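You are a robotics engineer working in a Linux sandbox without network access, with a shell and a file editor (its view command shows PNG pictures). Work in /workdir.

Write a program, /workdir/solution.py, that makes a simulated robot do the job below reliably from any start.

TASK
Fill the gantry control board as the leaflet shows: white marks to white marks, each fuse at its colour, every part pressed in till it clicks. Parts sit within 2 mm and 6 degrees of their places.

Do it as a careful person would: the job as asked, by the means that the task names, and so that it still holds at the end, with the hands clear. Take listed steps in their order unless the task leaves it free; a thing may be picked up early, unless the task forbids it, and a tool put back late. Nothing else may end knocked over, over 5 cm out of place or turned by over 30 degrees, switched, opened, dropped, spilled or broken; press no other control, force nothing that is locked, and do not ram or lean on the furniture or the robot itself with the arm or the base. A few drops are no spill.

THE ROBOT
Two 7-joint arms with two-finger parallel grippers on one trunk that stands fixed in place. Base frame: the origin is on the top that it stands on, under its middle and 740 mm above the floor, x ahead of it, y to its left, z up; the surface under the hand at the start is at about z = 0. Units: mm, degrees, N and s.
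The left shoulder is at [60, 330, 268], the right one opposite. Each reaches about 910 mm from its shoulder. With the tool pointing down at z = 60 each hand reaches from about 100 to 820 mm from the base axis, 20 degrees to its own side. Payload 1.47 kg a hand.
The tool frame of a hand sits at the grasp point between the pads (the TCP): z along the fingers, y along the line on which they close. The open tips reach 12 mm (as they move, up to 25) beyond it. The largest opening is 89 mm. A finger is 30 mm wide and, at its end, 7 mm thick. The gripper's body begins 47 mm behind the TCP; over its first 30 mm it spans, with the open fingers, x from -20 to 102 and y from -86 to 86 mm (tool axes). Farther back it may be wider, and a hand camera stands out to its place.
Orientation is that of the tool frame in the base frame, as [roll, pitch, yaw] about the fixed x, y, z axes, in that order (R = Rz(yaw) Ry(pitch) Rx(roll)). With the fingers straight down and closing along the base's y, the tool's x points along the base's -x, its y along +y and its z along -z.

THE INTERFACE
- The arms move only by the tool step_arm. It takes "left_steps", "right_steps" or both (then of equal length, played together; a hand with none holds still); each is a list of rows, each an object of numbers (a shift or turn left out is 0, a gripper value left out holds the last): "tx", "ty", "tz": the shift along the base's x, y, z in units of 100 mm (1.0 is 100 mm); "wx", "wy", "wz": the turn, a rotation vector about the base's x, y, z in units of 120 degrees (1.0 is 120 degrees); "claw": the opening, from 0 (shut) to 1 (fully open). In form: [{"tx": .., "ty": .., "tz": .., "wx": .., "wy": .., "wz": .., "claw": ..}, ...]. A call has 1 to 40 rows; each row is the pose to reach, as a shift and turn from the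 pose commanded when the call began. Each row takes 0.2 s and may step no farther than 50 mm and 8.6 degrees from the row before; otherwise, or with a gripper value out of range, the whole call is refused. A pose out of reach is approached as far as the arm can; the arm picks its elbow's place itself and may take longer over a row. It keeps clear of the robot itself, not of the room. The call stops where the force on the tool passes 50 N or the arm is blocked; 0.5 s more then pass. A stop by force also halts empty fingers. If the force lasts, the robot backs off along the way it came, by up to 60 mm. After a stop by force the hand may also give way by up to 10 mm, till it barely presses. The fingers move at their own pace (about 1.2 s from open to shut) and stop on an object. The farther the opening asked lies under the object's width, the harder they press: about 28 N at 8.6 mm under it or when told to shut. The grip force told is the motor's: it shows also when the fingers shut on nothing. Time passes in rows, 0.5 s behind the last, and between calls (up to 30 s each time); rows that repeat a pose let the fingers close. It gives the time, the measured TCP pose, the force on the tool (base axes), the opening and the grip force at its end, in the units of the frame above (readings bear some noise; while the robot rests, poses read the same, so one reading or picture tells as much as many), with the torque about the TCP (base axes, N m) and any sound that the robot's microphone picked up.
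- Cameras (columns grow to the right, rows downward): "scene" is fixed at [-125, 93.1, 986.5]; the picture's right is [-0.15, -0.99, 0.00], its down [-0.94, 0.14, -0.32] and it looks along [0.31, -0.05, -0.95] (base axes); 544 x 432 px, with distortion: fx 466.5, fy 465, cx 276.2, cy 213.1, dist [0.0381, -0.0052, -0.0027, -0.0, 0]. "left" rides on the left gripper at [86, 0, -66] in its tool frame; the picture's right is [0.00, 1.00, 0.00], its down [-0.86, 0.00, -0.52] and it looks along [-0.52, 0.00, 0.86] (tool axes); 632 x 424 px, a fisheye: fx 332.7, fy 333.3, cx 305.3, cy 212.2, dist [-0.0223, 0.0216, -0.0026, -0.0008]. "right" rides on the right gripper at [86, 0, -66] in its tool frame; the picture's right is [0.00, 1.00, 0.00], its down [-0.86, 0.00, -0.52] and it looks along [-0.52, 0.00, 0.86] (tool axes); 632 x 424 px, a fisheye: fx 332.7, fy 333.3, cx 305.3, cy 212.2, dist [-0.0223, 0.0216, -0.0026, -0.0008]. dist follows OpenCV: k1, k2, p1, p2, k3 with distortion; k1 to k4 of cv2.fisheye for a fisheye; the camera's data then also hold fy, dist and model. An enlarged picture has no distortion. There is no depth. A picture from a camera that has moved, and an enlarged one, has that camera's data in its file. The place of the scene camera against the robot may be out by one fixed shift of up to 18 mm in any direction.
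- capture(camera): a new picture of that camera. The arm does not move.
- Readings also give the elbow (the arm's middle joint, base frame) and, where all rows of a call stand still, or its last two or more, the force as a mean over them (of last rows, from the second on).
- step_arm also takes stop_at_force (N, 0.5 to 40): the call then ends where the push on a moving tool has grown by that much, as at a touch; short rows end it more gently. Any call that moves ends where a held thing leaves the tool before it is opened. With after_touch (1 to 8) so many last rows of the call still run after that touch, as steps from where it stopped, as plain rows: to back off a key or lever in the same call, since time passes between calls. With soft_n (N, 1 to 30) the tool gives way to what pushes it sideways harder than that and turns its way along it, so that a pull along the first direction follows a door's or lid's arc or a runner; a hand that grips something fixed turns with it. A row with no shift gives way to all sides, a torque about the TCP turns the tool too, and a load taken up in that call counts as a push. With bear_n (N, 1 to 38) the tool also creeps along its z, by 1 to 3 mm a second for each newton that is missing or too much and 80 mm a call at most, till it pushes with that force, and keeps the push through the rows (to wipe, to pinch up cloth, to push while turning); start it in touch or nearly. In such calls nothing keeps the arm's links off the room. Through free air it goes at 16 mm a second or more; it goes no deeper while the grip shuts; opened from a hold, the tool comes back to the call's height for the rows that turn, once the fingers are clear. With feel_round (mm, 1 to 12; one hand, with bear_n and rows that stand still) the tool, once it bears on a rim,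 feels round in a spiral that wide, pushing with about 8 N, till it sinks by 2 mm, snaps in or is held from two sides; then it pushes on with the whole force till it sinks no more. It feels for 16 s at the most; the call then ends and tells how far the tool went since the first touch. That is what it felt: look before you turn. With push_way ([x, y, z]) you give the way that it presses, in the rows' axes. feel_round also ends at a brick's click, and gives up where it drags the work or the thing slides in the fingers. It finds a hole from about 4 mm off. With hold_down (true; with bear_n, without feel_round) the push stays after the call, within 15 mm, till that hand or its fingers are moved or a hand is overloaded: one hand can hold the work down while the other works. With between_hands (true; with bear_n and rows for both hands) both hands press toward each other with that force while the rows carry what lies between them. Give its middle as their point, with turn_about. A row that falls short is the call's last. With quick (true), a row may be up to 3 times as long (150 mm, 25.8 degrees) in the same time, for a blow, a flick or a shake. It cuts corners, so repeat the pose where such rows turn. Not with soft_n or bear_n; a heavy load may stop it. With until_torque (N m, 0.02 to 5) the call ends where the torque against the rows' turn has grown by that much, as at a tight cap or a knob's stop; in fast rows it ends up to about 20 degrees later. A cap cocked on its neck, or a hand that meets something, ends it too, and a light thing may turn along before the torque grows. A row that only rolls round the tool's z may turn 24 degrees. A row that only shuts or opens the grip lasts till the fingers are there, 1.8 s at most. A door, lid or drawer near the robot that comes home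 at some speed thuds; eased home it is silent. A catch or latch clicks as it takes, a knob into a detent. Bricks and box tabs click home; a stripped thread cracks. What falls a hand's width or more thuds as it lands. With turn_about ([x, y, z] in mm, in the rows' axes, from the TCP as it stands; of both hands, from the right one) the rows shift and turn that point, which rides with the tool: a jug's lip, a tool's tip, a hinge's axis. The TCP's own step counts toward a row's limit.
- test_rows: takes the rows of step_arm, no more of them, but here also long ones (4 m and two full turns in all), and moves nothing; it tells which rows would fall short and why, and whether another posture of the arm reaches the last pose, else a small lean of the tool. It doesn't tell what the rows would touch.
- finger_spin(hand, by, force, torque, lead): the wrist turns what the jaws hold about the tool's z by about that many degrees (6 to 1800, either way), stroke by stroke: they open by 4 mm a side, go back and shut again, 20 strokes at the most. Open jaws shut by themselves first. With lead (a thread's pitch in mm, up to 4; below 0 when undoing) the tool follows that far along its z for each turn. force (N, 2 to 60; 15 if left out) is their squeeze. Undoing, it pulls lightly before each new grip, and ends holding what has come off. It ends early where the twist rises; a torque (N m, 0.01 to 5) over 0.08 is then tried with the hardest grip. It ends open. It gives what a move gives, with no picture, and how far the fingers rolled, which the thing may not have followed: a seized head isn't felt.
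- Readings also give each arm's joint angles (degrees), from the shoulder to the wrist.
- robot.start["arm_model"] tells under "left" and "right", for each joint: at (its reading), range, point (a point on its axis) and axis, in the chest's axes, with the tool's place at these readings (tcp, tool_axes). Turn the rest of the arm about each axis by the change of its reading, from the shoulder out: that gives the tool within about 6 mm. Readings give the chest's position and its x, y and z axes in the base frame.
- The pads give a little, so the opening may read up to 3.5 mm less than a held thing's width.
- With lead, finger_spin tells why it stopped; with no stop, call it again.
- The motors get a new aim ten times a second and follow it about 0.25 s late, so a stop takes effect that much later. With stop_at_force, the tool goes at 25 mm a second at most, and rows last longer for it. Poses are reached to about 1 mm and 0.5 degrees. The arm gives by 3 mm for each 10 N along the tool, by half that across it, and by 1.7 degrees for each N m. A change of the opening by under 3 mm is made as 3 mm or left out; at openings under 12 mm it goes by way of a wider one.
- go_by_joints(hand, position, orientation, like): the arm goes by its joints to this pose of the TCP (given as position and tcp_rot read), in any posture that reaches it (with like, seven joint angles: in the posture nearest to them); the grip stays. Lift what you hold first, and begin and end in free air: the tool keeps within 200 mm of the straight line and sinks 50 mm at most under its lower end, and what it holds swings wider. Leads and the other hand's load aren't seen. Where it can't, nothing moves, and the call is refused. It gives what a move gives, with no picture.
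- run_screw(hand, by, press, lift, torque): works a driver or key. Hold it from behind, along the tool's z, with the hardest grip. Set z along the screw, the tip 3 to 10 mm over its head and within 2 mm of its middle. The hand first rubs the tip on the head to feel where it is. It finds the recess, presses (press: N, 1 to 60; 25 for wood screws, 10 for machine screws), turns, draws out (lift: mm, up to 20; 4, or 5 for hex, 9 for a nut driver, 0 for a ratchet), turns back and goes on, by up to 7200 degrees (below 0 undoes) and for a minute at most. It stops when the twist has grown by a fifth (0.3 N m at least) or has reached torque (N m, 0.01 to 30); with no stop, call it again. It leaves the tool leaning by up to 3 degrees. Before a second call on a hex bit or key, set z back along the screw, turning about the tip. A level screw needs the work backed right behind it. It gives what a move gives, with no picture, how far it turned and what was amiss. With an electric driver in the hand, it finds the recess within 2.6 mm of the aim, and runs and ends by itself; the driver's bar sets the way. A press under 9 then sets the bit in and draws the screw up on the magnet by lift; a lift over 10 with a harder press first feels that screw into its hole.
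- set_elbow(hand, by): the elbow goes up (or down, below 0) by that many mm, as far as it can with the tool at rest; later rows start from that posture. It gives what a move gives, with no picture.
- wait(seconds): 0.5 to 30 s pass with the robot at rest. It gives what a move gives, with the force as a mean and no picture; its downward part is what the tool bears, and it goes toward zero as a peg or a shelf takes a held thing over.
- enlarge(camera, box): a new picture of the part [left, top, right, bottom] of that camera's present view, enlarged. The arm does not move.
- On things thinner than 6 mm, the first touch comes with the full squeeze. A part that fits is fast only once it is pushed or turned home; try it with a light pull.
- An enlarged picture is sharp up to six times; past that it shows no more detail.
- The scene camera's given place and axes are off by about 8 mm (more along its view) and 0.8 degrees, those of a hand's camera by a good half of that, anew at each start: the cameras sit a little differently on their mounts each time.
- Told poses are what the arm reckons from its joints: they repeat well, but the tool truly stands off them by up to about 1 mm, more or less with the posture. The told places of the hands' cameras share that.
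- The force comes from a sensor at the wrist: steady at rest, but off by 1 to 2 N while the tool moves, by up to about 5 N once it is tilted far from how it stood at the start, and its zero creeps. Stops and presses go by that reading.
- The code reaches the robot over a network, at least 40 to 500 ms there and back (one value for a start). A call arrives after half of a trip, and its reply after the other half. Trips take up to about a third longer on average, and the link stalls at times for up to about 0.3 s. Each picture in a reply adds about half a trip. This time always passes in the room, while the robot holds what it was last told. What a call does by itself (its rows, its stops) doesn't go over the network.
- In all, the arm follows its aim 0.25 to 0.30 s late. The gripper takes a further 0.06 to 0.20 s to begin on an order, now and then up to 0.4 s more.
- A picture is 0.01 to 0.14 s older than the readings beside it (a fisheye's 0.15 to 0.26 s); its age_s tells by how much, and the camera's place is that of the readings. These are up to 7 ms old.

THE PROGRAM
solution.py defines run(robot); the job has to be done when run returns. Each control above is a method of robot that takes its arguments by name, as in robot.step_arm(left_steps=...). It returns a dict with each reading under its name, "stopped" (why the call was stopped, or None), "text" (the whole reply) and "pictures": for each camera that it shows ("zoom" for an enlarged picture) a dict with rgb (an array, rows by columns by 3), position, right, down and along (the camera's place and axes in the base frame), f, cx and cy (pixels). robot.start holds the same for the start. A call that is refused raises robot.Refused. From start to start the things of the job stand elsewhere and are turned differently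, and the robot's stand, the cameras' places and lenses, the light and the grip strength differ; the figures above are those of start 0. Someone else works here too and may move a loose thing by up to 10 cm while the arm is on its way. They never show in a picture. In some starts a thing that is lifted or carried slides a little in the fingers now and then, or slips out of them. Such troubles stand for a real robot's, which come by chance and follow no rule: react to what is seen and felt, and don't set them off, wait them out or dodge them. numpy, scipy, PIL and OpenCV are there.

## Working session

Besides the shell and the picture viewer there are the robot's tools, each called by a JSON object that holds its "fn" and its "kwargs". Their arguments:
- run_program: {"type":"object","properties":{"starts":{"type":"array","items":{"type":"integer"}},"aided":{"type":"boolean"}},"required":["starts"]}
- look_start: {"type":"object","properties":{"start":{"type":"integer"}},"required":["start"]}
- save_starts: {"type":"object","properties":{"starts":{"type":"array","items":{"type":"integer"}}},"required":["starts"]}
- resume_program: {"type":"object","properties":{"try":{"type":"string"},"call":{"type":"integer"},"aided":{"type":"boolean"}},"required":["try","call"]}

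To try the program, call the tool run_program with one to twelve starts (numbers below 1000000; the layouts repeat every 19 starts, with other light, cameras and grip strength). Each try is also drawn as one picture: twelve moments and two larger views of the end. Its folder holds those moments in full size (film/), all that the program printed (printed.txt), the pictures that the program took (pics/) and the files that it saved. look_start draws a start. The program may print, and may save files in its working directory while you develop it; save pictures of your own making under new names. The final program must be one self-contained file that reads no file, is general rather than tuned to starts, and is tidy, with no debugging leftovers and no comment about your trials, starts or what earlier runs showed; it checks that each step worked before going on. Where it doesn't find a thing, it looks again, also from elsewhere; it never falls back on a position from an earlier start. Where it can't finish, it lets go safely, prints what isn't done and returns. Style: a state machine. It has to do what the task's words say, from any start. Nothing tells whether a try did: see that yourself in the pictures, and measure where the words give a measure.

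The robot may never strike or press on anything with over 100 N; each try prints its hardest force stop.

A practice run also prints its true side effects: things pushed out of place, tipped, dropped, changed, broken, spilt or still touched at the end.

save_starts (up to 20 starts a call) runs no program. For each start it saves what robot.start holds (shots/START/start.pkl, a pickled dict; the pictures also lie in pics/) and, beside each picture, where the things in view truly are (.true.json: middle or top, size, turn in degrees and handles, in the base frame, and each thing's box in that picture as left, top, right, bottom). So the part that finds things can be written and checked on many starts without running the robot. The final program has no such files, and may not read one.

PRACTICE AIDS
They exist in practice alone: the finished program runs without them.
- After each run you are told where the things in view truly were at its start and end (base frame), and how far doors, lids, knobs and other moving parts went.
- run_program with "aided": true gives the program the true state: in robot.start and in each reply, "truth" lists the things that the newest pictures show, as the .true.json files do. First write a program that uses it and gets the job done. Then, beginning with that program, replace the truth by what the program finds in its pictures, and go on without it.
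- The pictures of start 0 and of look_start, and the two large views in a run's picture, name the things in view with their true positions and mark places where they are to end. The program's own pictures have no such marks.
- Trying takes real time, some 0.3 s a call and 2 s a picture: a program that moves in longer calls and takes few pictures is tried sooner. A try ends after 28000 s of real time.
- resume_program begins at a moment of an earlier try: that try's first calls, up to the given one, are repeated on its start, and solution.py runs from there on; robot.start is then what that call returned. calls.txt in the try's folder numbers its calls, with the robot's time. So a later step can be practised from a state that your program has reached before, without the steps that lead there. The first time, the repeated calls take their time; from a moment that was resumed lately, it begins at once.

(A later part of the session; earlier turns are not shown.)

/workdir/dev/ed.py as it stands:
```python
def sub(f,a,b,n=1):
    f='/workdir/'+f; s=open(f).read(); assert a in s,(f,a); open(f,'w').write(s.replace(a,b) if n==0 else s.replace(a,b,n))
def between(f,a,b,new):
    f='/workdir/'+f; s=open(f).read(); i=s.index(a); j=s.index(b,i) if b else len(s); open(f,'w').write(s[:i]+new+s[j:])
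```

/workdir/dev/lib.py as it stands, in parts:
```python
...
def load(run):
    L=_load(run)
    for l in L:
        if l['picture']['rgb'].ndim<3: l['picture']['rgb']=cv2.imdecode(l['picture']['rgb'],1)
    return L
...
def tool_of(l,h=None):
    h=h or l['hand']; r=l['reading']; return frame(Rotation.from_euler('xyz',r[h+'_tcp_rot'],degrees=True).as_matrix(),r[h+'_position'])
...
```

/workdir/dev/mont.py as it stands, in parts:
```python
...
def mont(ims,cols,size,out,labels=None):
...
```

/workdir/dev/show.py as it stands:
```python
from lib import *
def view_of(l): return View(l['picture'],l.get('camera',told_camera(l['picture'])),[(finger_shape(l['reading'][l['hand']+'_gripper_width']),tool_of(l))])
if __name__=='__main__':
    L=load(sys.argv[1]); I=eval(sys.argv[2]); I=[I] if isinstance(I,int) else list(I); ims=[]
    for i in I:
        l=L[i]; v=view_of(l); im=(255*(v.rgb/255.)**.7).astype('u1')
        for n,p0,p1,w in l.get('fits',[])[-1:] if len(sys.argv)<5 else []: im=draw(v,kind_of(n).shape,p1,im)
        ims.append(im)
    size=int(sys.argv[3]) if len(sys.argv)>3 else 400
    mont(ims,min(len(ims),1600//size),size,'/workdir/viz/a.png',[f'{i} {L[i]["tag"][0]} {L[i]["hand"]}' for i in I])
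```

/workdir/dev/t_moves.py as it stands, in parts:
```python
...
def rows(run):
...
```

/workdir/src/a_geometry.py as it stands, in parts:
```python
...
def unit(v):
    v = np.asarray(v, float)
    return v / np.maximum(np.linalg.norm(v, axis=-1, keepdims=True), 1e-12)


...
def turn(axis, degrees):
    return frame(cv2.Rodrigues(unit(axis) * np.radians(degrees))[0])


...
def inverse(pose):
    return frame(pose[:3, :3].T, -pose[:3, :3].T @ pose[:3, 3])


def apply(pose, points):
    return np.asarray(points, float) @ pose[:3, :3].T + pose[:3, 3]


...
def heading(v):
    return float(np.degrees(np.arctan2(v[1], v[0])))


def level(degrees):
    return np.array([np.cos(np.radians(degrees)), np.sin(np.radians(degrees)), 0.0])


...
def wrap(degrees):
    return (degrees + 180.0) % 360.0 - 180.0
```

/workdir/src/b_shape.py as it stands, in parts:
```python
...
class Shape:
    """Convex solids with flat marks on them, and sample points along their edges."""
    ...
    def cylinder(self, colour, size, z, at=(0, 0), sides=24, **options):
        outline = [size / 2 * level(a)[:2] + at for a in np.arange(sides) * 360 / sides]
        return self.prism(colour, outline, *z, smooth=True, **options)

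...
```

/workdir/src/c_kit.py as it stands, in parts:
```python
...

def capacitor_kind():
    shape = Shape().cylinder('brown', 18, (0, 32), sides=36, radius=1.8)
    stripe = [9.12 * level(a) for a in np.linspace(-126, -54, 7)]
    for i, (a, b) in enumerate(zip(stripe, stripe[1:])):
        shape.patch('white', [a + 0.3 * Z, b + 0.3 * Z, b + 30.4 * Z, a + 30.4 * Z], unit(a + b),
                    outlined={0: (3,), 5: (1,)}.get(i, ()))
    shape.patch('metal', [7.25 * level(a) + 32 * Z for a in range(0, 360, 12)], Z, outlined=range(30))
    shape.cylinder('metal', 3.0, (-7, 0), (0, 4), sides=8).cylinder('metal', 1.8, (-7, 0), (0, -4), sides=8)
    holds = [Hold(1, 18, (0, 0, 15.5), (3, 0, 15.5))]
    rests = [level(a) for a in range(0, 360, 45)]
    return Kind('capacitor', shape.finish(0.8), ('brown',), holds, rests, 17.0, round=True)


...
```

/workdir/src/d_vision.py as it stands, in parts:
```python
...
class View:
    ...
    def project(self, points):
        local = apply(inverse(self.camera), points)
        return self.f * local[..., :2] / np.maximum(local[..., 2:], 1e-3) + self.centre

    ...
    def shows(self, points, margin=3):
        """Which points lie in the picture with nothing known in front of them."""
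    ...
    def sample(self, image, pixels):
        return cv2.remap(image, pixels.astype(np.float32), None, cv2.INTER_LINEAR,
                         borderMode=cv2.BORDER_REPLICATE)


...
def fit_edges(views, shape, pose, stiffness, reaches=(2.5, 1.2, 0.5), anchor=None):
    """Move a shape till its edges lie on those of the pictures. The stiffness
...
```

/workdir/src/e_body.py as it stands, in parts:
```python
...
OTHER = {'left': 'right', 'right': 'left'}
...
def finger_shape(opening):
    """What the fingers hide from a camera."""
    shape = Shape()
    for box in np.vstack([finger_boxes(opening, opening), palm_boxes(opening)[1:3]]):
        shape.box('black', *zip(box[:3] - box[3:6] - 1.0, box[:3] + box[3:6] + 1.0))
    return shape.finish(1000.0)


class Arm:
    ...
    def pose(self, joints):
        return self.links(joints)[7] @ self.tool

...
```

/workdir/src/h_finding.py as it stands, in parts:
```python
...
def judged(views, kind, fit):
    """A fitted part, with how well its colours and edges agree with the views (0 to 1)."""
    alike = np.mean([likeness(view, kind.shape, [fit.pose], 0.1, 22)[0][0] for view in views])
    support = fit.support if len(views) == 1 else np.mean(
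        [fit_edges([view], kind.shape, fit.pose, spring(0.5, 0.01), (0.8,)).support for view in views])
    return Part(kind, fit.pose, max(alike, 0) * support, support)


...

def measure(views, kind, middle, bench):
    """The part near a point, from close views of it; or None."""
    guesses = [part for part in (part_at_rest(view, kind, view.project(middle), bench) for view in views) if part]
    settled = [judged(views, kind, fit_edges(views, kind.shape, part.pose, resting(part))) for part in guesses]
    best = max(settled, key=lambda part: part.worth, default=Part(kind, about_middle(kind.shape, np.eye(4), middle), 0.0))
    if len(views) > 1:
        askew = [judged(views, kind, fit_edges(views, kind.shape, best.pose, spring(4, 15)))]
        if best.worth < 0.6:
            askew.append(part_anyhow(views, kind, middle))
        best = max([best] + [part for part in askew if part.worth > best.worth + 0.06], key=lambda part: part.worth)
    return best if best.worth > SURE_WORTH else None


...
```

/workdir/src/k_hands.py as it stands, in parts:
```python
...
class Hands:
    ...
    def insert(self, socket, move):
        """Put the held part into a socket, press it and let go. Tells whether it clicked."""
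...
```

```bash
cd /workdir; ls runs/*/moves.pkl; cd dev; python t_moves.py bad 026_start0 025_start1 2>&1 | cut -c1-200; python - <<'E'
from t_moves import *
R=[r for r in rows('026_start0') if r['ok']]
R.sort(key=lambda r:-r['took'])
for r in R[:14]: print(r['h'][0],r['a'].round().astype(int),r['b'].round().astype(int),f"dev {r['dev']:.0f} sink {r['sink']:.0f} own {min(r['own']):.0f} bet {min(r['bet']):.0f} off {np.abs(r['after']-r['b']).max():.0f} t {r['took']:.1f}")
d=np.array([np.abs(r['a']-r['b']).max() for r in R]); t=np.array([r['took'] for r in R])
for lo,hi in((0,10),(10,30),(30,60),(60,100),(100,150),(150,400)): m=(d>=lo)&(d<hi); print(lo,hi,m.sum(),np.percentile(t[m],[10,50,90]) if m.any() else '')
print(max(r['dev'] for r in R),max(r['sink'] for r in R))
E
```

```text
runs/025_start1/moves.pkl
runs/026_start0/moves.pkl
ok  r [ 42  -2   7 139   1  42 140] [ 72  -2   0 108 -33  93 121] dev 17 sink 0 own 157/157/220 bet 252/146/146 mast 185 off 21 t 1.9 [307.   6. 326.]
ok  r [ 73  -7   3 148 -30  72 136] [ 41   0   0 137  -4  74 121] dev 6 sink 1 own 136/136/161 bet 133/133/308 mast 105 off 15 t 1.9 [ 281. -157.  112.]
ok  l [  67   18    5  118   -2   45 -111] [ 45 -23   0 165 113  25  19] dev 32 sink 0 own 201/70/70 bet 54/39/310 mast 127 off 120 t 5.0 [298.  44. 137.]
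ok  l [ -32   32    0  106   55   72 -108] [ -33   61    1   62   46  106 -130] dev 14 sink 0 own 223/223/273 bet 412/411/411 mast 200 off 22 t 1.6 [595. 452.  91.]
ok  l [ -21   23    1  116   70   46 -118] [-21  47   1  72  37  74 -68] dev 19 sink 0 own 206/206/265 bet 405/404/404 mast 200 off 37 t 1.5 [690. 419. 110.]
ok  l [ -20   30    0  104   61   54 -105] [ -9  40   1  78  16  64 -54] dev 11 sink 2 own 227/227/260 bet 405/401/401 mast 200 off 50 t 1.3 [695. 375. 118.]
ok  l [ -20   29    1  104   60   53 -104] [-10  31   1  96  16  45 -13] dev 12 sink 7 own 226/226/239 bet 405/401/401 mast 200 off 81 t 1.4 [685. 399. 118.]
ok  l [ -29    9    4  101   33   88 -122] [  15   -3    0  144   35   74 -139] dev 53 sink 0 own 230/147/147 bet 409/343/343 mast 200 off 11 t 4.1 [285. 139. 126.]
ok  l [ 33   1   6 105 -34  92 136] [ 57   1   0 107 -27 111 147] dev 8 sink 2 own 223/221/221 bet 328/222/222 mast 200 off 15 t 2.2 [330. 126. 316.]
ok  r [  43    2   -2   98   18  100 -139] [  11   -2    0  116   52   65 -103] dev 29 sink 0 own 236/205/205 bet 254/254/389 mast 200 off 16 t 2.6 [520. -89. 316.]
ok  l [ 67  -6   4 141 -26  66 128] [ 84   2   0 139 -40  69  98] dev 2 sink 0 own 152/152/157 bet 133/73/73 mast 89 off 12 t 1.9 [225.  31. 118.]
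ok  l [ 41 -24   0 163  79  33 -26] [ 41 -24   0 163  79  33 -26] dev 0 sink 0 own 77/77/77 bet 114/114/114 mast 200 off 12 t 1.0 [290.  43. 149.]
ok  l [ 44  -8   2 156 100  31 -44] [  63   -2    0  139    0   43 -117] dev 18 sink 0 own 114/114/158 bet 271/132/158 mast 112 off 14 t 3.9 [245. -34. 120.]
REF l [-20 -30   0 130   0  80 -60] [ 76  28   0 100  14  55  71] dev 192 sink 0 own 178/178/233 bet 369/-6/-6 mast 176 off 0 t 0.0 [ 158. -231.  104.]
REF l [-20 -29   0 121   0  88 -60] [ 76  28   0 100  14  55  71] dev 198 sink 0 own 196/196/233 bet 370/-6/-6 mast 176 off 0 t 0.0 [ 158. -231.  104.]
REF l [-20 -29   0 121   0  88 -60] [ 76  28   0 100  14  55  71] dev 198 sink 0 own 196/196/233 bet 370/-6/-6 mast 176 off 0 t 0.0 [ 158. -231.  104.]
REF l [-20 -26   0 111   0  96 -60] [ 76  28   0 100  14  55  71] dev 205 sink 0 own 215/215/233 bet 371/-6/-6 mast 176 off 0 t 0.0 [ 158. -231.  104.]
REF l [-20 -26   0 111   0  96 -60] [ 76  28   0 100  14  55  71] dev 205 sink 0 own 215/215/233 bet 371/-6/-6 mast 176 off 0 t 0.0 [ 158. -231.  104.]
REF l [-19 -23   0  99   0 104 -60] [ 76  28   0 100  14  55  71] dev 214 sink 0 own 234/233/233 bet 374/-6/-6 mast 176 off 0 t 0.0 [ 158. -231.  104.]
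ok  r [ 27   4  -7 106  40  63 -86] [  -7    0    0  108   37   81 -106] dev 13 sink 1 own 226/220/220 bet 385/385/389 mast 200 off 19 t 2.5 [ 530. -248.  325.]
REF r [  74   15   -1  107    0   58 -144] [ 73  19   0 102   0  60 -71] dev 0 sink 0 own 221/221/230 bet 20/-23/-23 mast 150 off 0 t 0.0 [219. 202. 175.]
REF r [ 74  17  -1  96   0  67 -71] [ 73  19   0 102   0  60 -71] dev 1 sink 0 own 239/230/230 bet -18/-23/-23 mast 185 off 0 t 0.0 [219. 202. 175.]
REF r [ 74  17  -1  96   0  67 -71] [ 73  19   0 102   0  60 -71] dev 1 sink 0 own 239/230/230 bet -18/-23/-23 mast 185 off 0 t 0.0 [219. 202. 175.]
REF r [ 74  17  -1  96   0  67 -71] [ 73  19   0 102   0  60 -71] dev 1 sink 0 own 239/230/230 bet -18/-23/-23 mast 185 off 0 t 0.0 [219. 202. 175.]
REF r [ 74  16  -1  90   0  75 -71] [ 73  19   0 102   0  60 -71] dev 3 sink 0 own 247/230/230 bet 2/-23/-23 mast 185 off 0 t 0.0 [219. 202. 175.]
REF r [ 74  16  -1  90   0  75 -71] [ 73  19   0 102   0  60 -71] dev 3 sink 0 own 247/230/230 bet 2/-23/-23 mast 185 off 0 t 0.0 [219. 202. 175.]
REF r [ 73  17   0  96   0  67 -71] [ 73  19   0 102   0  60 -71] dev 1 sink 0 own 238/230/230 bet -19/-23/-23 mast 185 off 0 t 0.0 [219. 202. 175.]
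REF r [  73   15   -1  107    0   58 -143] [ 73  19   0 102   0  60 -71] dev 0 sink 0 own 221/221/230 bet 19/-23/-23 mast 150 off 0 t 0.0 [219. 202. 175.]
REF r [ 74  16   0  96   0  67 -71] [ 73  19   0 102   0  60 -71] dev 1 sink 0 own 238/230/230 bet -18/-23/-23 mast 185 off 0 t 0.0 [219. 202. 175.]
REF r [ 74  16   0  96   0  67 -71] [ 73  19   0 102   0  60 -71] dev 1 sink 0 own 238/230/230 bet -18/-23/-23 mast 185 off 0 t 0.0 [219. 202. 175.]
REF r [ 74  16   0  97   0  67 -71] [ 73  19   0 102   0  60 -71] dev 1 sink 0 own 238/230/230 bet -18/-23/-23 mast 185 off 0 t 0.0 [219. 202. 175.]
REF r [ 73  15   0  90   0  74 -71] [ 73  19   0 102   0  60 -71] dev 3 sink 0 own 246/230/230 bet 2/-24/-23 mast 185 off 0 t 0.0 [219. 202. 175.]
REF r [ 73  15   0  90   0  74 -71] [ 73  19   0 102   0  60 -71] dev 3 sink 0 own 246/230/230 bet 2/-24/-23 mast 185 off 0 t 0.0 [219. 202. 175.]
REF r [ 73  15   0  90   0  74 -71] [ 73  16   0  97   0  67 -71] dev 1 sink 0 own 246/238/238 bet 2/-19/-19 mast 189 off 0 t 0.0 [219. 202. 225.]
REF r [ 72  16   1  82   0  83 -70] [ 73  19   0 102   0  60 -71] dev 7 sink 0 own 256/230/230 bet 25/-24/-23 mast 185 off 0 t 0.0 [219. 202. 175.]
ok  l [ 32   1   6 105 -34  92 136] [ 57   1   0 107 -27 111 147] dev 8 sink 2 own 223/221/221 bet 327/222/222 mast 200 off 16 t 1.6 [330. 126. 316.]
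ok  r [  43    3   -2   98   18  100 -139] [  11   -2    0  116   52   65 -103] dev 29 sink 0 own 236/205/205 bet 247/247/389 mast 200 off 16 t 2.6 [520. -89. 316.]
REF r [  74   15   -1  107    0   58 -144] [ 73  19   0 102   0  60 -71] dev 0 sink 0 own 221/221/230 bet 19/-24/-24 mast 150 off 0 t 0.0 [219. 202. 175.]
REF r [  74   15   -1  107    0   58 -144] [ 73  16   0  97   0  67 -71] dev 1 sink 0 own 221/221/238 bet 19/-21/-20 mast 151 off 0 t 0.0 [219. 202. 225.]
REF r [  73   12    0  102    0   66 -143] [ 73  19   0 102   0  60 -71] dev 1 sink 0 own 229/229/230 bet 18/-24/-24 mast 149 off 0 t 0.0 [219. 202. 175.]
REF r [  73   12    0  102    0   66 -143] [ 73  19   0 102   0  60 -71] dev 1 sink 0 own 229/229/230 bet 18/-24/-24 mast 149 off 0 t 0.0 [219. 202. 175.]
REF r [  73   12    0  102    0   66 -143] [ 73  16   0  97   0  67 -71] dev 0 sink 0 own 229/229/238 bet 18/-20/-20 mast 149 off 0 t 0.0 [219. 202. 225.]
REF r [  72   11    0   96    0   73 -143] [ 73  19   0 102   0  60 -71] dev 3 sink 0 own 239/230/230 bet 26/-24/-24 mast 152 off 0 t 0.0 [219. 202. 175.]
REF r [  72   11    0   96    0   73 -143] [ 73  19   0 102   0  60 -71] dev 3 sink 0 own 239/230/230 bet 26/-24/-24 mast 152 off 0 t 0.0 [219. 202. 175.]
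REF r [  72   11    0   96    0   73 -143] [ 73  16   0  97   0  67 -71] dev 1 sink 0 own 239/238/238 bet 26/-20/-20 mast 150 off 0 t 0.0 [219. 202. 225.]
REF r [  72   11    1   88    0   82 -143] [ 73  19   0 102   0  60 -71] dev 7 sink 0 own 249/230/230 bet 48/-24/-24 mast 154 off 0 t 0.0 [219. 202. 175.]
r [ 56   0 -15 138  -4  74 121] [-20 -30   0 130   0  80  60] dev 56 sink 0 own 165 bet 308 off 0 t 24.6
r [ 93 -74   3 152 -25 104  87] [ 28  -5   0 151 -72  48 130] dev 96 sink 0 own 52 bet 251 off 0 t 17.3
r [  40  -49    1  140   17  113 -134] [-20 -30   0 130   0  80 -60] dev 72 sink 2 own 40 bet 318 off 0 t 15.7
r [ -28  -33   -2  140   39   97 -124] [-20 -30   0 130   0  80 -60] dev 22 sink 19 own 129 bet 362 off 0 t 15.1
r [ 17   5   1 137   0  38 106] [  40  -23    0  163   77   32 -116] dev 15 sink 0 own 78 bet 266 off 1 t 6.8
l [ 42   1  15 107 -27 111 146] [ 32 -91  -1 158  22  96 -53] dev 50 sink 0 own 44 bet 223 off 0 t 6.8
l [ -50  -21    1  161   11   80 -138] [-36  -7   0 153  -3  82 136] dev 3 sink 0 own 26 bet 381 off 2 t 6.7
l [  16   24   -1  122   40   90 -139] [-115  -57   -1  147   28  111 -107] dev 158 sink 0 own 32 bet 266 off 6 t 5.8
r [ -28   -5   -2  161   30   78 -136] [-20 -30   0 130   0  80 -60] dev 41 sink 0 own 33 bet 369 off 0 t 5.5
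l [-12 -40   2 169  -8  53 131] [-115  -31    0  136    1  118  148] dev 82 sink 0 own 39 bet 339 off 2 t 5.4
r [ 56 -81   2 158  -5  66  12] [-20 -30   0 130   0  80  12] dev 54 sink 0 own 113 bet 302 off 1 t 5.3
l [ 72   2  12 139 -41  69  99] [ 25 -25   0 163 -31  71 130] dev 57 sink 0 own 78 bet 74 off 2 t 5.2
r [  3 -36   2 168  -9  47 102] [ 25  -4   0 146 -47  36 110] dev 23 sink 0 own 64 bet 383 off 3 t 5.2
l [  67   18    5  118   -2   45 -111] [ 45 -23   0 165 113  25  19] dev 32 sink 0 own 70 bet 39 off 120 t 5.0
0 10 15 [0.9  1.   1.22]
10 30 36 [1.55 2.3  3.75]
30 60 88 [1.8  2.65 4.33]
60 100 26 [ 2.4   2.95 15.4 ]
100 150 9 [3.28 3.8  5.48]
150 400 4 [5.44 6.75 6.8 ]
157.76231894694052 27.822320029014236
```

```bash
cd /workdir; sed -n 1,110p runs/024_start0/calls.txt | cut -c1-130 | awk 'NR>66'; grep -n "go_by_joints" runs/024_start0/calls.txt | wc -l
```

```text
67 79.6 s enlarge
68 81.8 s go_by_joints
69 82.8 s wait
70 82.9 s enlarge
71 85.2 s go_by_joints
72 86.2 s wait
73 86.3 s enlarge
74 115.5 s go_by_joints
75 117.5 s step_arm
76 121.9 s go_by_joints
77 122.8 s go_by_joints
78 123.8 s wait
79 123.9 s enlarge
80 125.0 s go_by_joints
81 125.1 s test_rows
82 127.0 s step_arm
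83 128.6 s step_arm
84 128.7 s test_rows
85 130.7 s step_arm
86 131.7 s wait
87 131.8 s enlarge
88 133.1 s go_by_joints
89 134.0 s go_by_joints
90 135.1 s wait
91 135.1 s enlarge
92 136.1 s go_by_joints
93 137.1 s wait
94 137.2 s enlarge
95 138.1 s go_by_joints
96 144.8 s step_arm
97 146.2 s step_arm
98 146.2 s test_rows
99 148.4 s step_arm
100 149.5 s wait
101 149.5 s enlarge
102 151.2 s step_arm
103 154.0 s go_by_joints
104 154.9 s go_by_joints
105 155.9 s wait
106 156.0 s enlarge
107 157.0 s go_by_joints
108 157.1 s test_rows
109 159.1 s step_arm
110 160.7 s step_arm
147
```

```bash
cd /workdir; python --version; python dev/show.py 024_start0 '[83,84,85,86,87,88,89,91,97,98,100,101]' 400 nofit
```

```text
Python 3.13.15
```

View /workdir/viz/a.png

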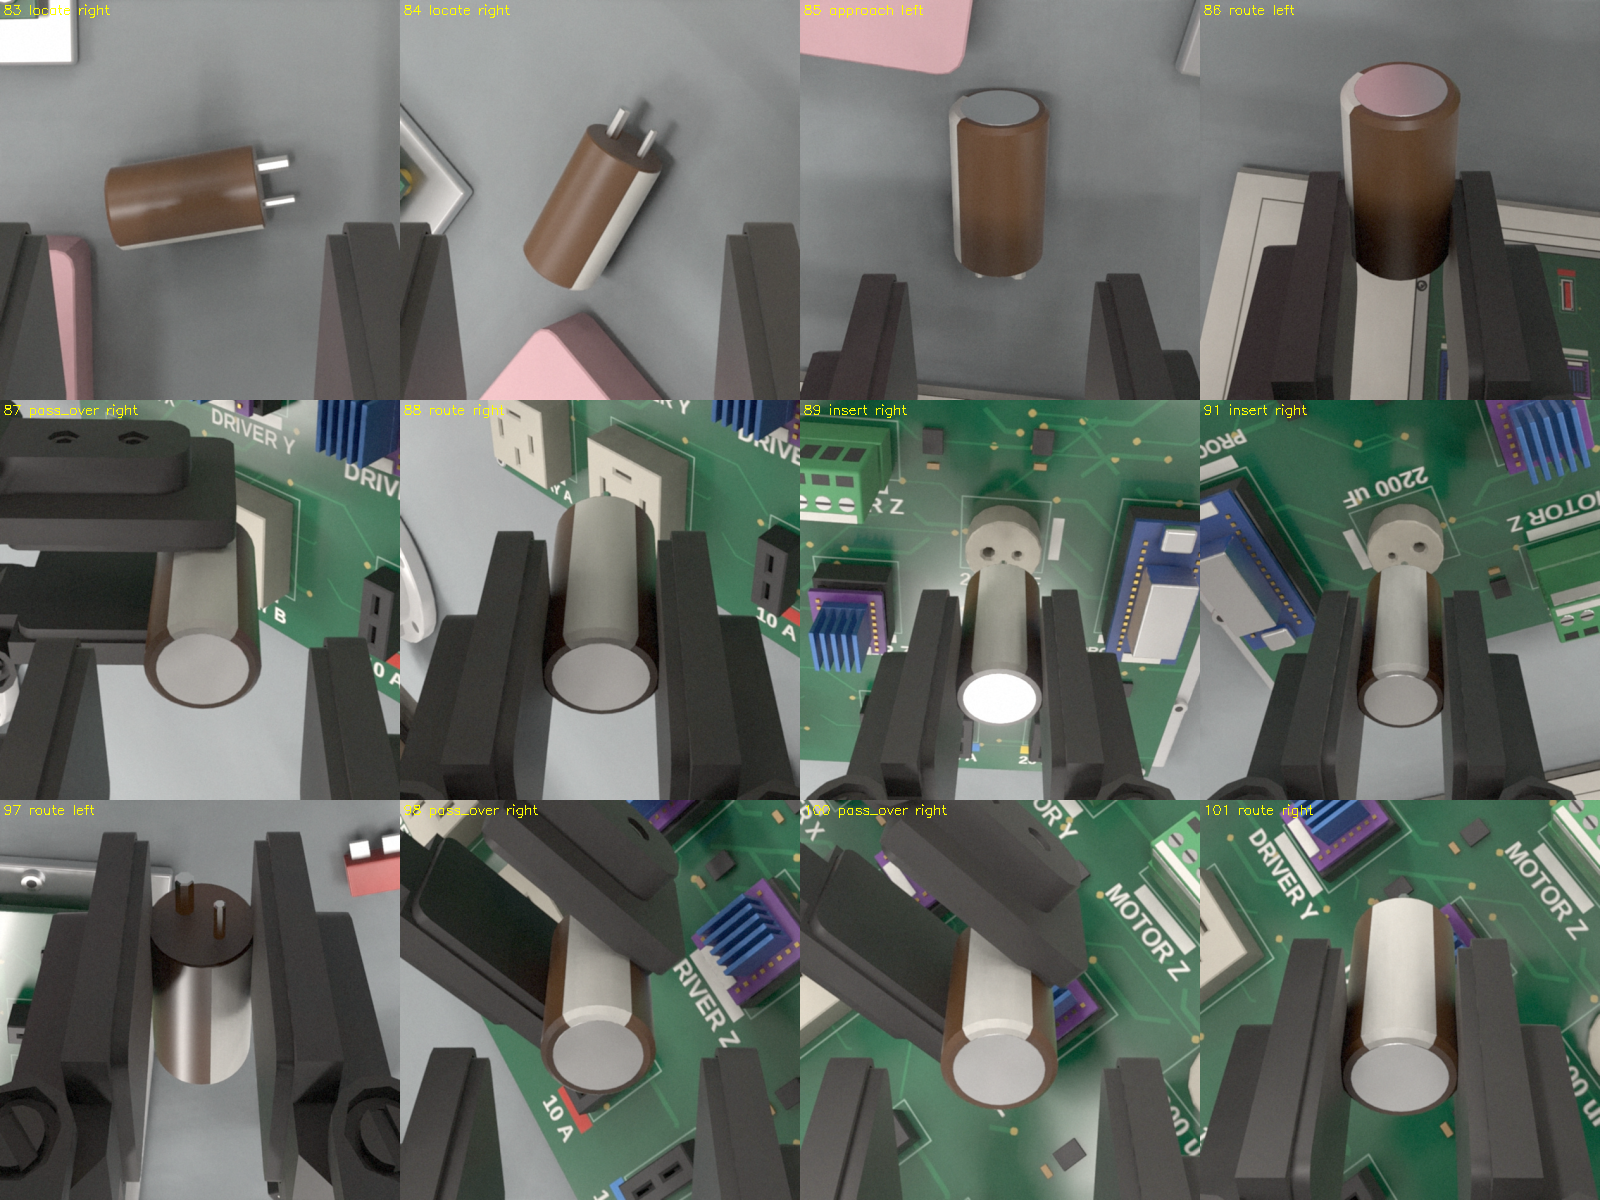

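```bash
cd /workdir/dev; cat > t_stripe.py <<'E'
from show import *
import glob
items=[]
for run in sorted(os.listdir('/workdir/runs')):
    if not os.path.exists(f'/workdir/runs/{run}/log.pkl'): continue
    try: L=load(run)
    except Exception as e: print(run,e); continue
    for i,l in enumerate(L):
        if 'fits' in l and l['fits'][0][0]=='capacitor': items.append((run,i,{k:l[k] for k in ('picture','camera','reading','hand','fits','tag')}))
print(len(items),sorted({r for r,_,_ in items}))
pickle.dump(items,open('/tmp/caps.pkl','wb'))
E
python t_stripe.py
cat > t_stripe2.py <<'E'
from show import *
items=pickle.load(open('/tmp/caps.pkl','rb')); rows=[]
for run,i,l in items:
    v=view_of(l); pose=l['fits'][0][2]; A=np.arange(0,360,3)+heading(apply(inverse(pose),v.eye))+180
    n=np.array([level(a) for a in A]); pts=apply(pose,9.1*n[:,None]+np.arange(2,30,1.)[:,None]*Z)
    facing=(unit(v.eye-pts)*(n@pose[:3,:3].T)[:,None]).sum(2)>.25
    seen=facing&v.shows(pts.reshape(-1,3)).reshape(facing.shape); rgb=v.sample(v.smooth,v.project(pts))
    im=(255*(rgb/255)**.7*seen[...,None]).astype('u1').transpose(1,0,2)[:,30:90]
    rows.append(cv2.resize(im,(200,200),interpolation=cv2.INTER_NEAREST))
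    med=np.array([np.median(rgb[a][seen[a]],0) if seen[a].sum()>3 else [0,0,0] for a in range(36,86,4)]).astype(int)
    print(run[:3],i,' '.join(f'{r}/{b}' for r,g,b in med))
mont(rows,8,200,'/workdir/viz/a.png',[f'{r[:3]} {i}' for r,i,_ in items])
E
python t_stripe2.py
```

```text
004_start4 tuple indices must be integers or slices, not str
005_start4 tuple indices must be integers or slices, not str
006_start4 tuple indices must be integers or slices, not str
007_start4 tuple indices must be integers or slices, not str
008_start11 tuple indices must be integers or slices, not str
55 ['021_start4', '022_start4', '023_start4', '024_start0', '026_start0']
021 50 0/0 83/72 35/18 36/17 39/20 44/24 41/23 39/22 39/21 43/23 44/26 49/32 0/0
021 51 0/0 90/74 11/6 24/17 36/26 36/24 30/20 27/17 24/16 20/15 10/7 5/3 0/0
021 52 0/0 122/110 26/13 44/24 89/73 86/64 78/54 149/128 66/45 49/31 24/17 5/4 0/0
021 53 0/0 0/0 28/26 30/27 32/29 36/32 36/32 36/32 38/21 41/29 47/34 0/0 0/0
021 54 0/0 44/36 47/41 74/71 93/86 99/90 103/93 98/89 50/27 59/31 68/38 82/53 0/0
021 55 0/0 31/13 52/38 95/85 90/79 89/78 89/77 88/77 30/14 30/13 33/16 37/22 0/0
021 56 0/0 34/16 57/46 97/87 97/87 99/88 100/88 100/88 35/17 31/13 33/15 36/20 0/0
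021 57 0/0 51/28 52/37 84/61 157/138 183/169 187/172 184/169 174/160 168/151 157/144 154/142 0/0
022 20 0/0 83/72 36/18 38/18 41/20 45/25 41/23 40/21 40/21 43/23 43/25 48/31 0/0
022 21 0/0 112/94 38/23 42/27 47/31 44/29 40/25 38/22 38/23 41/27 46/34 58/49 0/0
022 22 0/0 40/35 35/25 32/22 81/76 89/81 86/77 85/76 92/83 68/50 56/33 68/36 0/0
022 23 0/0 33/28 25/20 21/13 66/62 92/84 96/87 90/82 78/71 69/62 40/30 45/36 0/0
022 24 0/0 9/9 16/7 26/13 84/75 96/84 104/91 95/83 81/71 65/57 22/14 23/17 0/0
022 25 0/0 8/7 14/7 24/12 80/71 91/79 100/88 93/81 77/68 64/56 20/12 17/14 0/0
022 26 0/0 15/9 13/7 23/13 74/65 86/75 95/84 88/77 73/64 54/47 15/10 15/11 0/0
022 27 0/0 0/0 40/24 37/21 91/81 85/75 88/77 89/77 86/74 85/73 30/15 0/0 0/0
022 28 0/0 0/0 30/18 29/13 27/10 27/9 28/9 29/9 32/11 34/13 36/16 0/0 0/0
023 36 0/0 84/73 37/20 39/18 42/21 46/25 42/24 40/22 40/22 43/24 44/26 49/32 0/0
023 37 0/0 97/81 38/23 43/28 49/32 46/29 41/25 38/23 40/24 42/28 48/35 59/50 0/0
023 38 0/0 34/27 27/15 33/18 104/95 103/93 106/94 128/111 142/124 105/81 74/35 81/41 0/0
023 39 0/0 19/17 14/10 22/10 99/90 116/105 127/115 131/117 119/106 83/73 46/33 50/43 0/0
023 40 0/0 32/16 17/10 28/15 88/80 98/88 105/93 97/86 87/78 74/66 25/15 28/20 0/0
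023 41 0/0 11/9 18/9 25/13 84/75 93/81 102/89 96/84 84/73 68/60 22/14 23/17 0/0
023 42 0/0 4/4 6/3 17/11 57/49 67/59 78/69 69/60 56/49 40/34 7/4 9/8 0/0
023 43 0/0 42/19 40/17 37/17 99/89 94/84 95/83 96/84 94/81 86/73 33/16 37/22 0/0
024 85 0/0 143/131 63/31 66/31 64/26 65/27 68/29 67/26 66/27 68/34 61/32 59/35 0/0
024 86 0/0 143/131 32/9 31/8 32/8 34/14 40/21 37/13 35/9 33/8 33/10 30/11 0/0
024 87 0/0 38/33 42/33 34/23 98/86 94/82 89/77 87/76 98/86 90/76 52/38 54/33 0/0
024 88 0/0 38/36 24/22 24/17 86/75 99/86 112/99 117/102 112/99 101/89 48/36 61/54 0/0
024 89 0/0 46/32 30/21 39/24 110/96 124/109 125/110 120/106 110/96 92/79 26/19 23/19 0/0
024 90 0/0 43/29 30/22 34/19 105/92 121/107 121/107 116/103 105/91 91/79 24/16 20/18 0/0
024 91 0/0 47/26 27/17 31/18 98/89 123/113 134/123 132/121 124/113 106/98 23/13 20/17 0/0
024 92 0/0 67/58 80/72 96/86 124/111 118/108 104/94 46/30 28/9 25/6 15/5 68/67 0/0
024 95 0/0 146/135 158/146 163/150 165/152 133/117 74/51 131/114 123/106 60/36 52/29 53/36 0/0
024 96 0/0 150/140 165/152 165/152 165/152 124/108 75/54 139/121 115/97 62/36 53/29 54/36 0/0
024 97 0/0 0/0 139/128 151/140 156/145 161/149 76/54 135/119 192/176 72/54 52/35 4/2 0/0
024 98 0/0 0/0 36/29 38/29 52/46 75/67 98/87 117/105 126/114 110/94 46/16 0/0 0/0
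024 99 0/0 0/0 89/81 103/94 111/101 125/113 193/180 96/81 58/41 61/44 60/46 4/2 0/0
024 100 0/0 61/44 42/37 44/37 59/52 71/64 106/95 127/115 149/135 154/140 51/19 64/27 0/0
024 101 0/0 62/44 53/32 61/33 177/160 196/176 209/188 209/189 197/179 178/163 56/38 61/45 0/0
024 102 0/0 71/54 63/42 62/36 165/149 183/165 195/176 197/178 195/177 183/166 63/42 76/60 0/0
024 103 0/0 82/63 64/44 61/35 167/151 194/176 215/195 228/207 222/201 210/191 75/43 92/67 0/0
024 104 0/0 89/69 70/48 64/37 180/163 208/189 228/208 241/220 237/215 224/204 81/47 99/72 0/0
024 105 0/0 84/65 65/44 60/35 168/152 196/176 214/194 227/207 221/200 211/192 74/44 93/66 0/0
024 106 0/0 83/65 67/46 62/36 172/156 198/181 220/200 232/211 228/206 217/197 78/45 96/69 0/0
024 107 0/0 80/62 62/42 58/34 163/148 190/171 207/188 220/200 215/195 205/187 73/42 91/63 0/0
024 108 0/0 84/65 65/45 61/36 171/155 196/178 216/195 229/208 225/205 213/193 77/44 93/67 0/0
024 109 0/0 83/64 65/45 61/35 168/153 195/176 214/195 228/207 222/201 211/192 75/43 93/66 0/0
024 110 0/0 84/64 65/45 61/35 168/153 194/177 214/194 227/207 221/201 209/191 76/43 93/67 0/0
024 111 0/0 84/65 65/45 61/36 169/154 197/178 216/196 229/208 224/204 212/193 76/44 94/67 0/0
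024 112 0/0 86/66 66/46 64/37 174/158 201/183 221/201 235/214 229/209 218/198 80/46 97/69 0/0
024 113 0/0 80/62 62/42 57/33 162/147 187/170 206/187 219/200 215/194 205/186 74/42 90/64 0/0
024 114 0/0 84/65 65/45 60/35 169/153 196/179 215/195 231/210 223/202 211/191 76/45 95/67 0/0
026 4 0/0 84/61 81/51 79/47 72/42 72/39 68/38 64/38 58/37 67/43 82/55 153/143 0/0
026 5 0/0 5/4 85/60 79/52 74/46 72/44 69/41 62/41 57/41 60/46 70/56 17/14 0/0
```

View /workdir/viz/a.png

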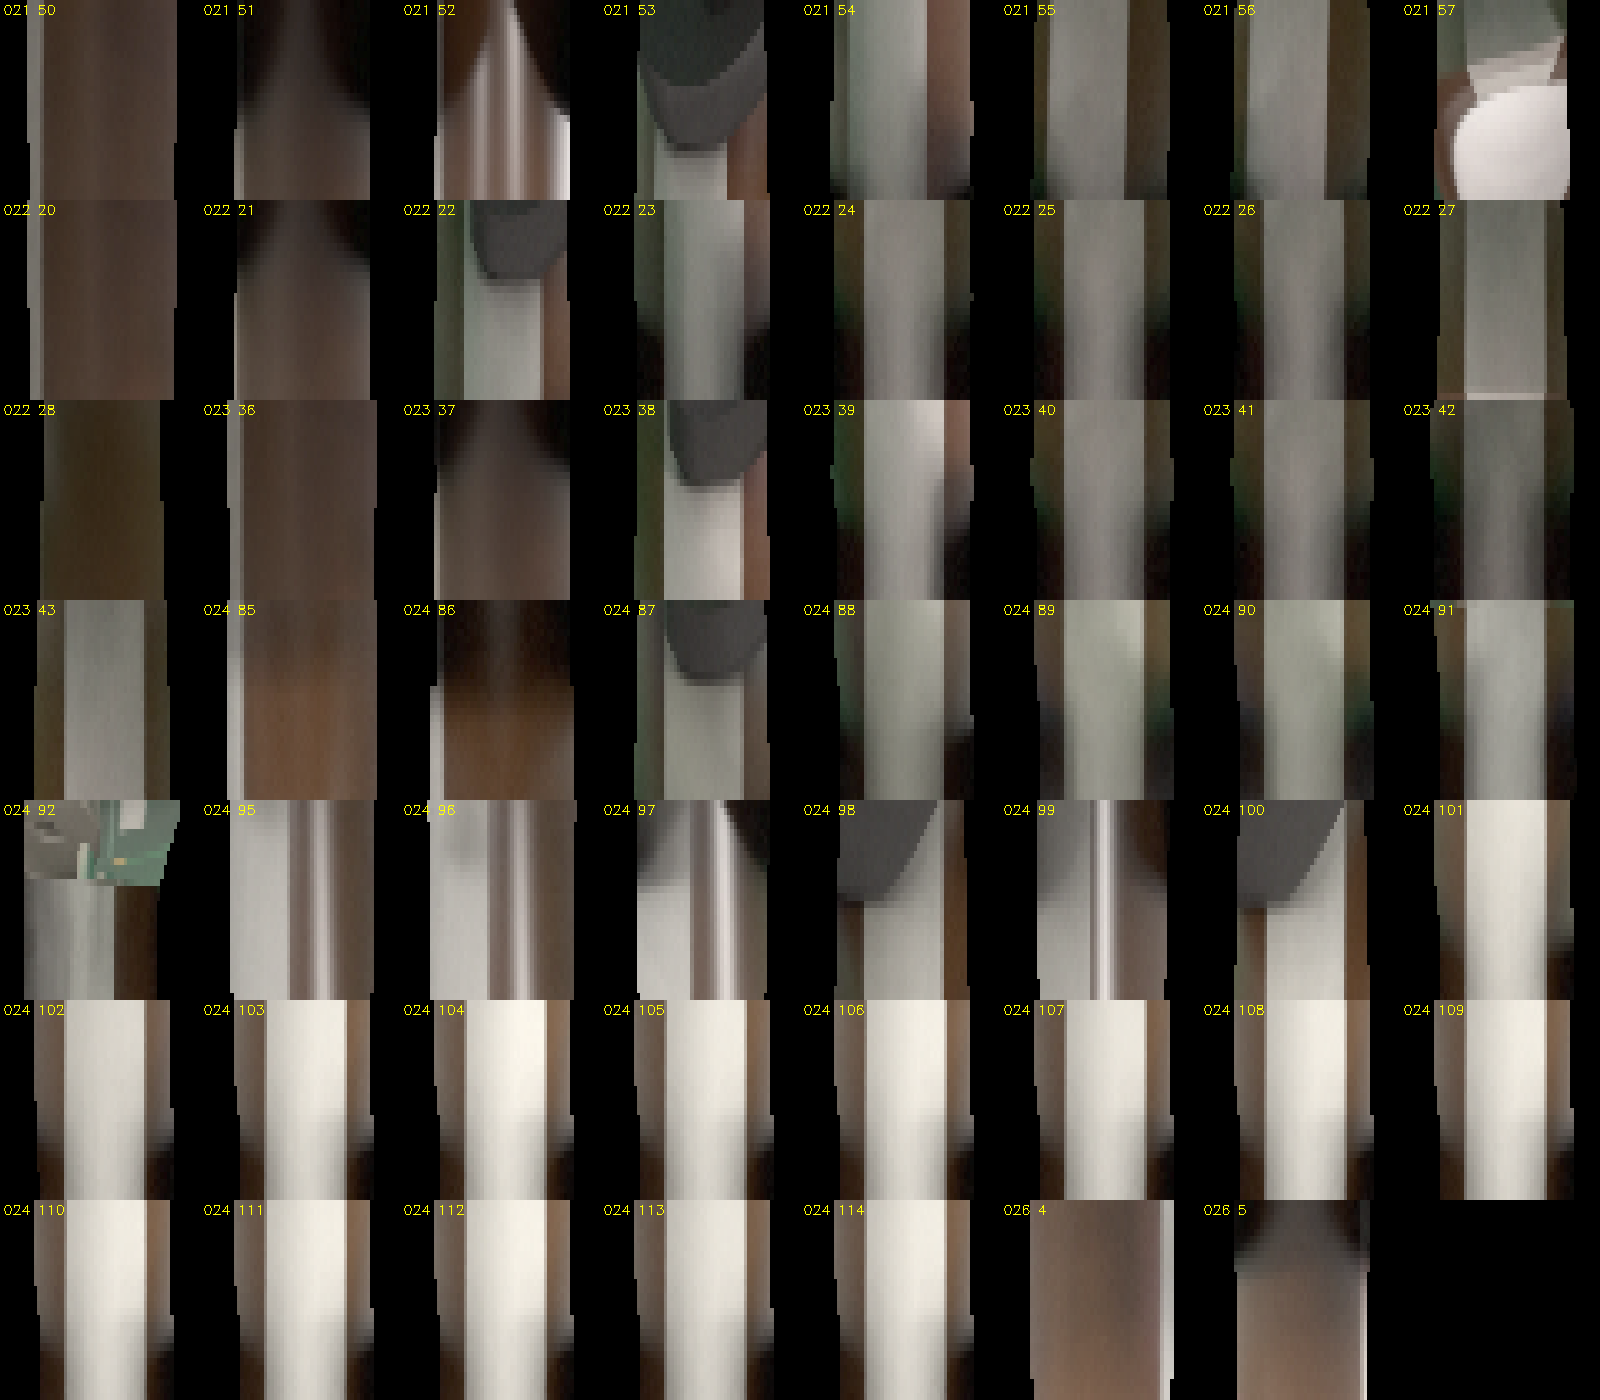

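```bash
cd /workdir; cat > /tmp/e.py <<'E'
import sys; sys.path.insert(0,'dev')
from ed import *
sub('src/c_kit.py','''def capacitor_kind():
    shape = Shape().cylinder('brown', 18, (0, 32), sides=36, radius=1.8)
    stripe = [9.12 * level(a) for a in np.linspace(-126, -54, 7)]''','''STRIPE = (-126, -54)


def capacitor_kind():
    shape = Shape().cylinder('brown', 18, (0, 32), sides=36, radius=1.8)
    stripe = [9.12 * level(a) for a in np.linspace(*STRIPE, 7)]''')
sub('src/h_finding.py','''def measure(views, kind, middle, bench):''','''def stripe_scores(view, pose, rolls):
    """How well the capacitor's sleeve shows its stripe after each of these rolls (in steps
    of 3 degrees): from 2 where it plainly does to -2 where it does not; 0 where that side is hidden."""
    normals = np.array([level(a) for a in range(0, 360, 3)])[:, None]
    points = apply(pose, 9.1 * normals + np.arange(2, 30)[:, None] * Z)
    seen = (unit(view.eye - points) * (normals @ pose[:3, :3].T)).sum(2) > 0.25
    seen &= view.shows(points.reshape(-1, 3)).reshape(seen.shape)
    red, _, blue = np.log(view.sample(view.smooth, view.project(points)) + 10).transpose(2, 0, 1)

    def evidence(values, valid):
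        return (np.clip(values, -1, 1) * valid).sum(1) / np.maximum(valid.sum(1), 10)

    pale = evidence(np.minimum((blue - red + 0.25) / 0.1, (blue - 3.8) / 0.3), seen)
    step, both = np.roll(blue, -1, 0) - np.roll(blue, 1, 0), np.roll(seen, -1, 0) & np.roll(seen, 1, 0)
    rising, falling = (evidence((way * step - 0.22) / 0.22, both) for way in (1, -1))
    inside = (np.asarray(rolls)[:, None] + np.arange(STRIPE[0], STRIPE[1] + 1, 3)) // 3 % 120
    return pale[inside].mean(1) + (rising[inside[:, 0]] + falling[inside[:, -1]]) / 2


def rolled(views, part, stiffness, expected=None):
    """A round part turned about its axis as its stripe, or else its pins, show it. A pose
    that it is expected to have settles what the views leave open."""
    rolls = np.arange(-180, 180, 3)
    scores = sum(stripe_scores(view, part.pose, rolls) for view in views)
    if expected is not None:
        scores += 0.6 * np.exp(-(wrap(rolls - heading(part.pose[:3, :3].T @ expected[:3, 0])) / 20) ** 2)
    best = scores.argmax()
    likely = [roll for roll, score in zip(rolls, scores) if score > scores[best] - 0.1 and (roll - rolls[best]) % 15 == 0]
    fits = [fit_edges(views, part.kind.shape, part.pose @ turn(Z, roll), stiffness(part.pose @ turn(Z, roll)), (0.9, 0.5)) for roll in likely]
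    return judged(views, part.kind, max(fits, key=lambda fit: fit.support))


def measure(views, kind, middle, bench):''')
E
python /tmp/e.py; cd dev; cat > t_stripe3.py <<'E'
from show import *
items=pickle.load(open('/tmp/caps.pkl','rb')); ims=[]
for run,i,l in items[:43]+items[-2:]:
    v=view_of(l); n,p0,p1,w=l['fits'][0]
    if l['tag'][0]=='pass_over': o=OTHER[l['hand']]; v.blockers.append((finger_shape(l['reading'][o+'_gripper_width']),tool_of(l,o)))
    rolls=np.arange(-180,180,3); sc=stripe_scores(v,p1,rolls); b=sc.argmax()
    rel=wrap(rolls-90-heading(apply(inverse(p1),v.eye)))
    far=np.abs(wrap(rolls-rolls[b]))>25
    print(run[:3],i,'best',rolls[b],f'{sc[b]:.2f} facing {rel[b]:.0f}  second {sc[far].max():.2f} at {rel[far][sc[far].argmax()]:.0f}')
E
python t_stripe3.py
```

```text
021 50 best -15 0.67 facing -91  second 0.00 at 107
021 51 best -12 0.35 facing -88  second 0.00 at 104
021 52 best -15 0.56 facing -91  second 0.29 at 41
021 53 best 54 0.31 facing -10  second 0.03 at -94
021 54 best -12 1.85 facing -12  second 0.04 at -39
021 55 best -12 1.83 facing -12  second 0.00 at 180
021 56 best -12 1.86 facing -12  second 0.00 at -180
021 57 best 6 0.55 facing 5  second 0.30 at 32
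022 20 best 0 0.66 facing -90  second 0.00 at 105
022 21 best 0 0.53 facing -94  second 0.00 at 101
022 22 best 0 1.89 facing 1  second 0.00 at -179
022 23 best 0 1.87 facing 2  second 0.00 at -178
022 24 best 0 1.90 facing 2  second 0.00 at -178
022 25 best 0 1.90 facing 2  second 0.00 at -178
022 26 best 0 1.89 facing 2  second 0.00 at -178
022 27 best 0 1.96 facing 3  second 0.00 at -177
022 28 best 3 0.17 facing -89  second 0.00 at 94
023 36 best 0 0.66 facing -90  second 0.00 at 105
023 37 best 0 0.43 facing -92  second 0.00 at 100
023 38 best -3 1.89 facing -2  second 0.00 at -179
023 39 best 0 1.93 facing 2  second 0.00 at -178
023 40 best 0 1.91 facing 2  second 0.00 at -178
023 41 best 0 1.90 facing 2  second 0.00 at -178
023 42 best 0 1.77 facing 1  second 0.00 at -179
023 43 best 0 1.92 facing 2  second 0.00 at -178
024 85 best 0 0.73 facing -89  second 0.00 at 106
024 86 best 0 0.58 facing -89  second 0.00 at 103
024 87 best 90 1.90 facing 1  second 0.04 at -26
024 88 best 96 1.91 facing 4  second 0.03 at 31
024 89 best -114 1.92 facing 3  second 0.00 at 102
024 90 best -111 1.92 facing 2  second 0.00 at 101
024 91 best 0 1.96 facing 3  second 0.00 at -177
024 92 best 0 1.03 facing -25  second 0.32 at -52
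024 95 best 0 1.22 facing -48  second 0.75 at -12
024 96 best 0 1.22 facing -48  second 0.78 at -12
024 97 best 0 1.02 facing -46  second 0.98 at -10
024 98 best 0 1.93 facing 1  second 0.00 at -95
024 99 best 24 1.47 facing -22  second 0.49 at -49
024 100 best 0 1.89 facing 3  second 0.00 at -177
024 101 best 0 1.98 facing 3  second 0.00 at -177
024 102 best 0 1.97 facing 2  second 0.01 at 29
024 103 best 0 1.98 facing 3  second 0.01 at -96
024 104 best 0 1.98 facing 3  second 0.01 at -96
026 4 best 0 0.68 facing 89  second 0.00 at 116
026 5 best 0 0.44 facing 89  second 0.00 at 116
```

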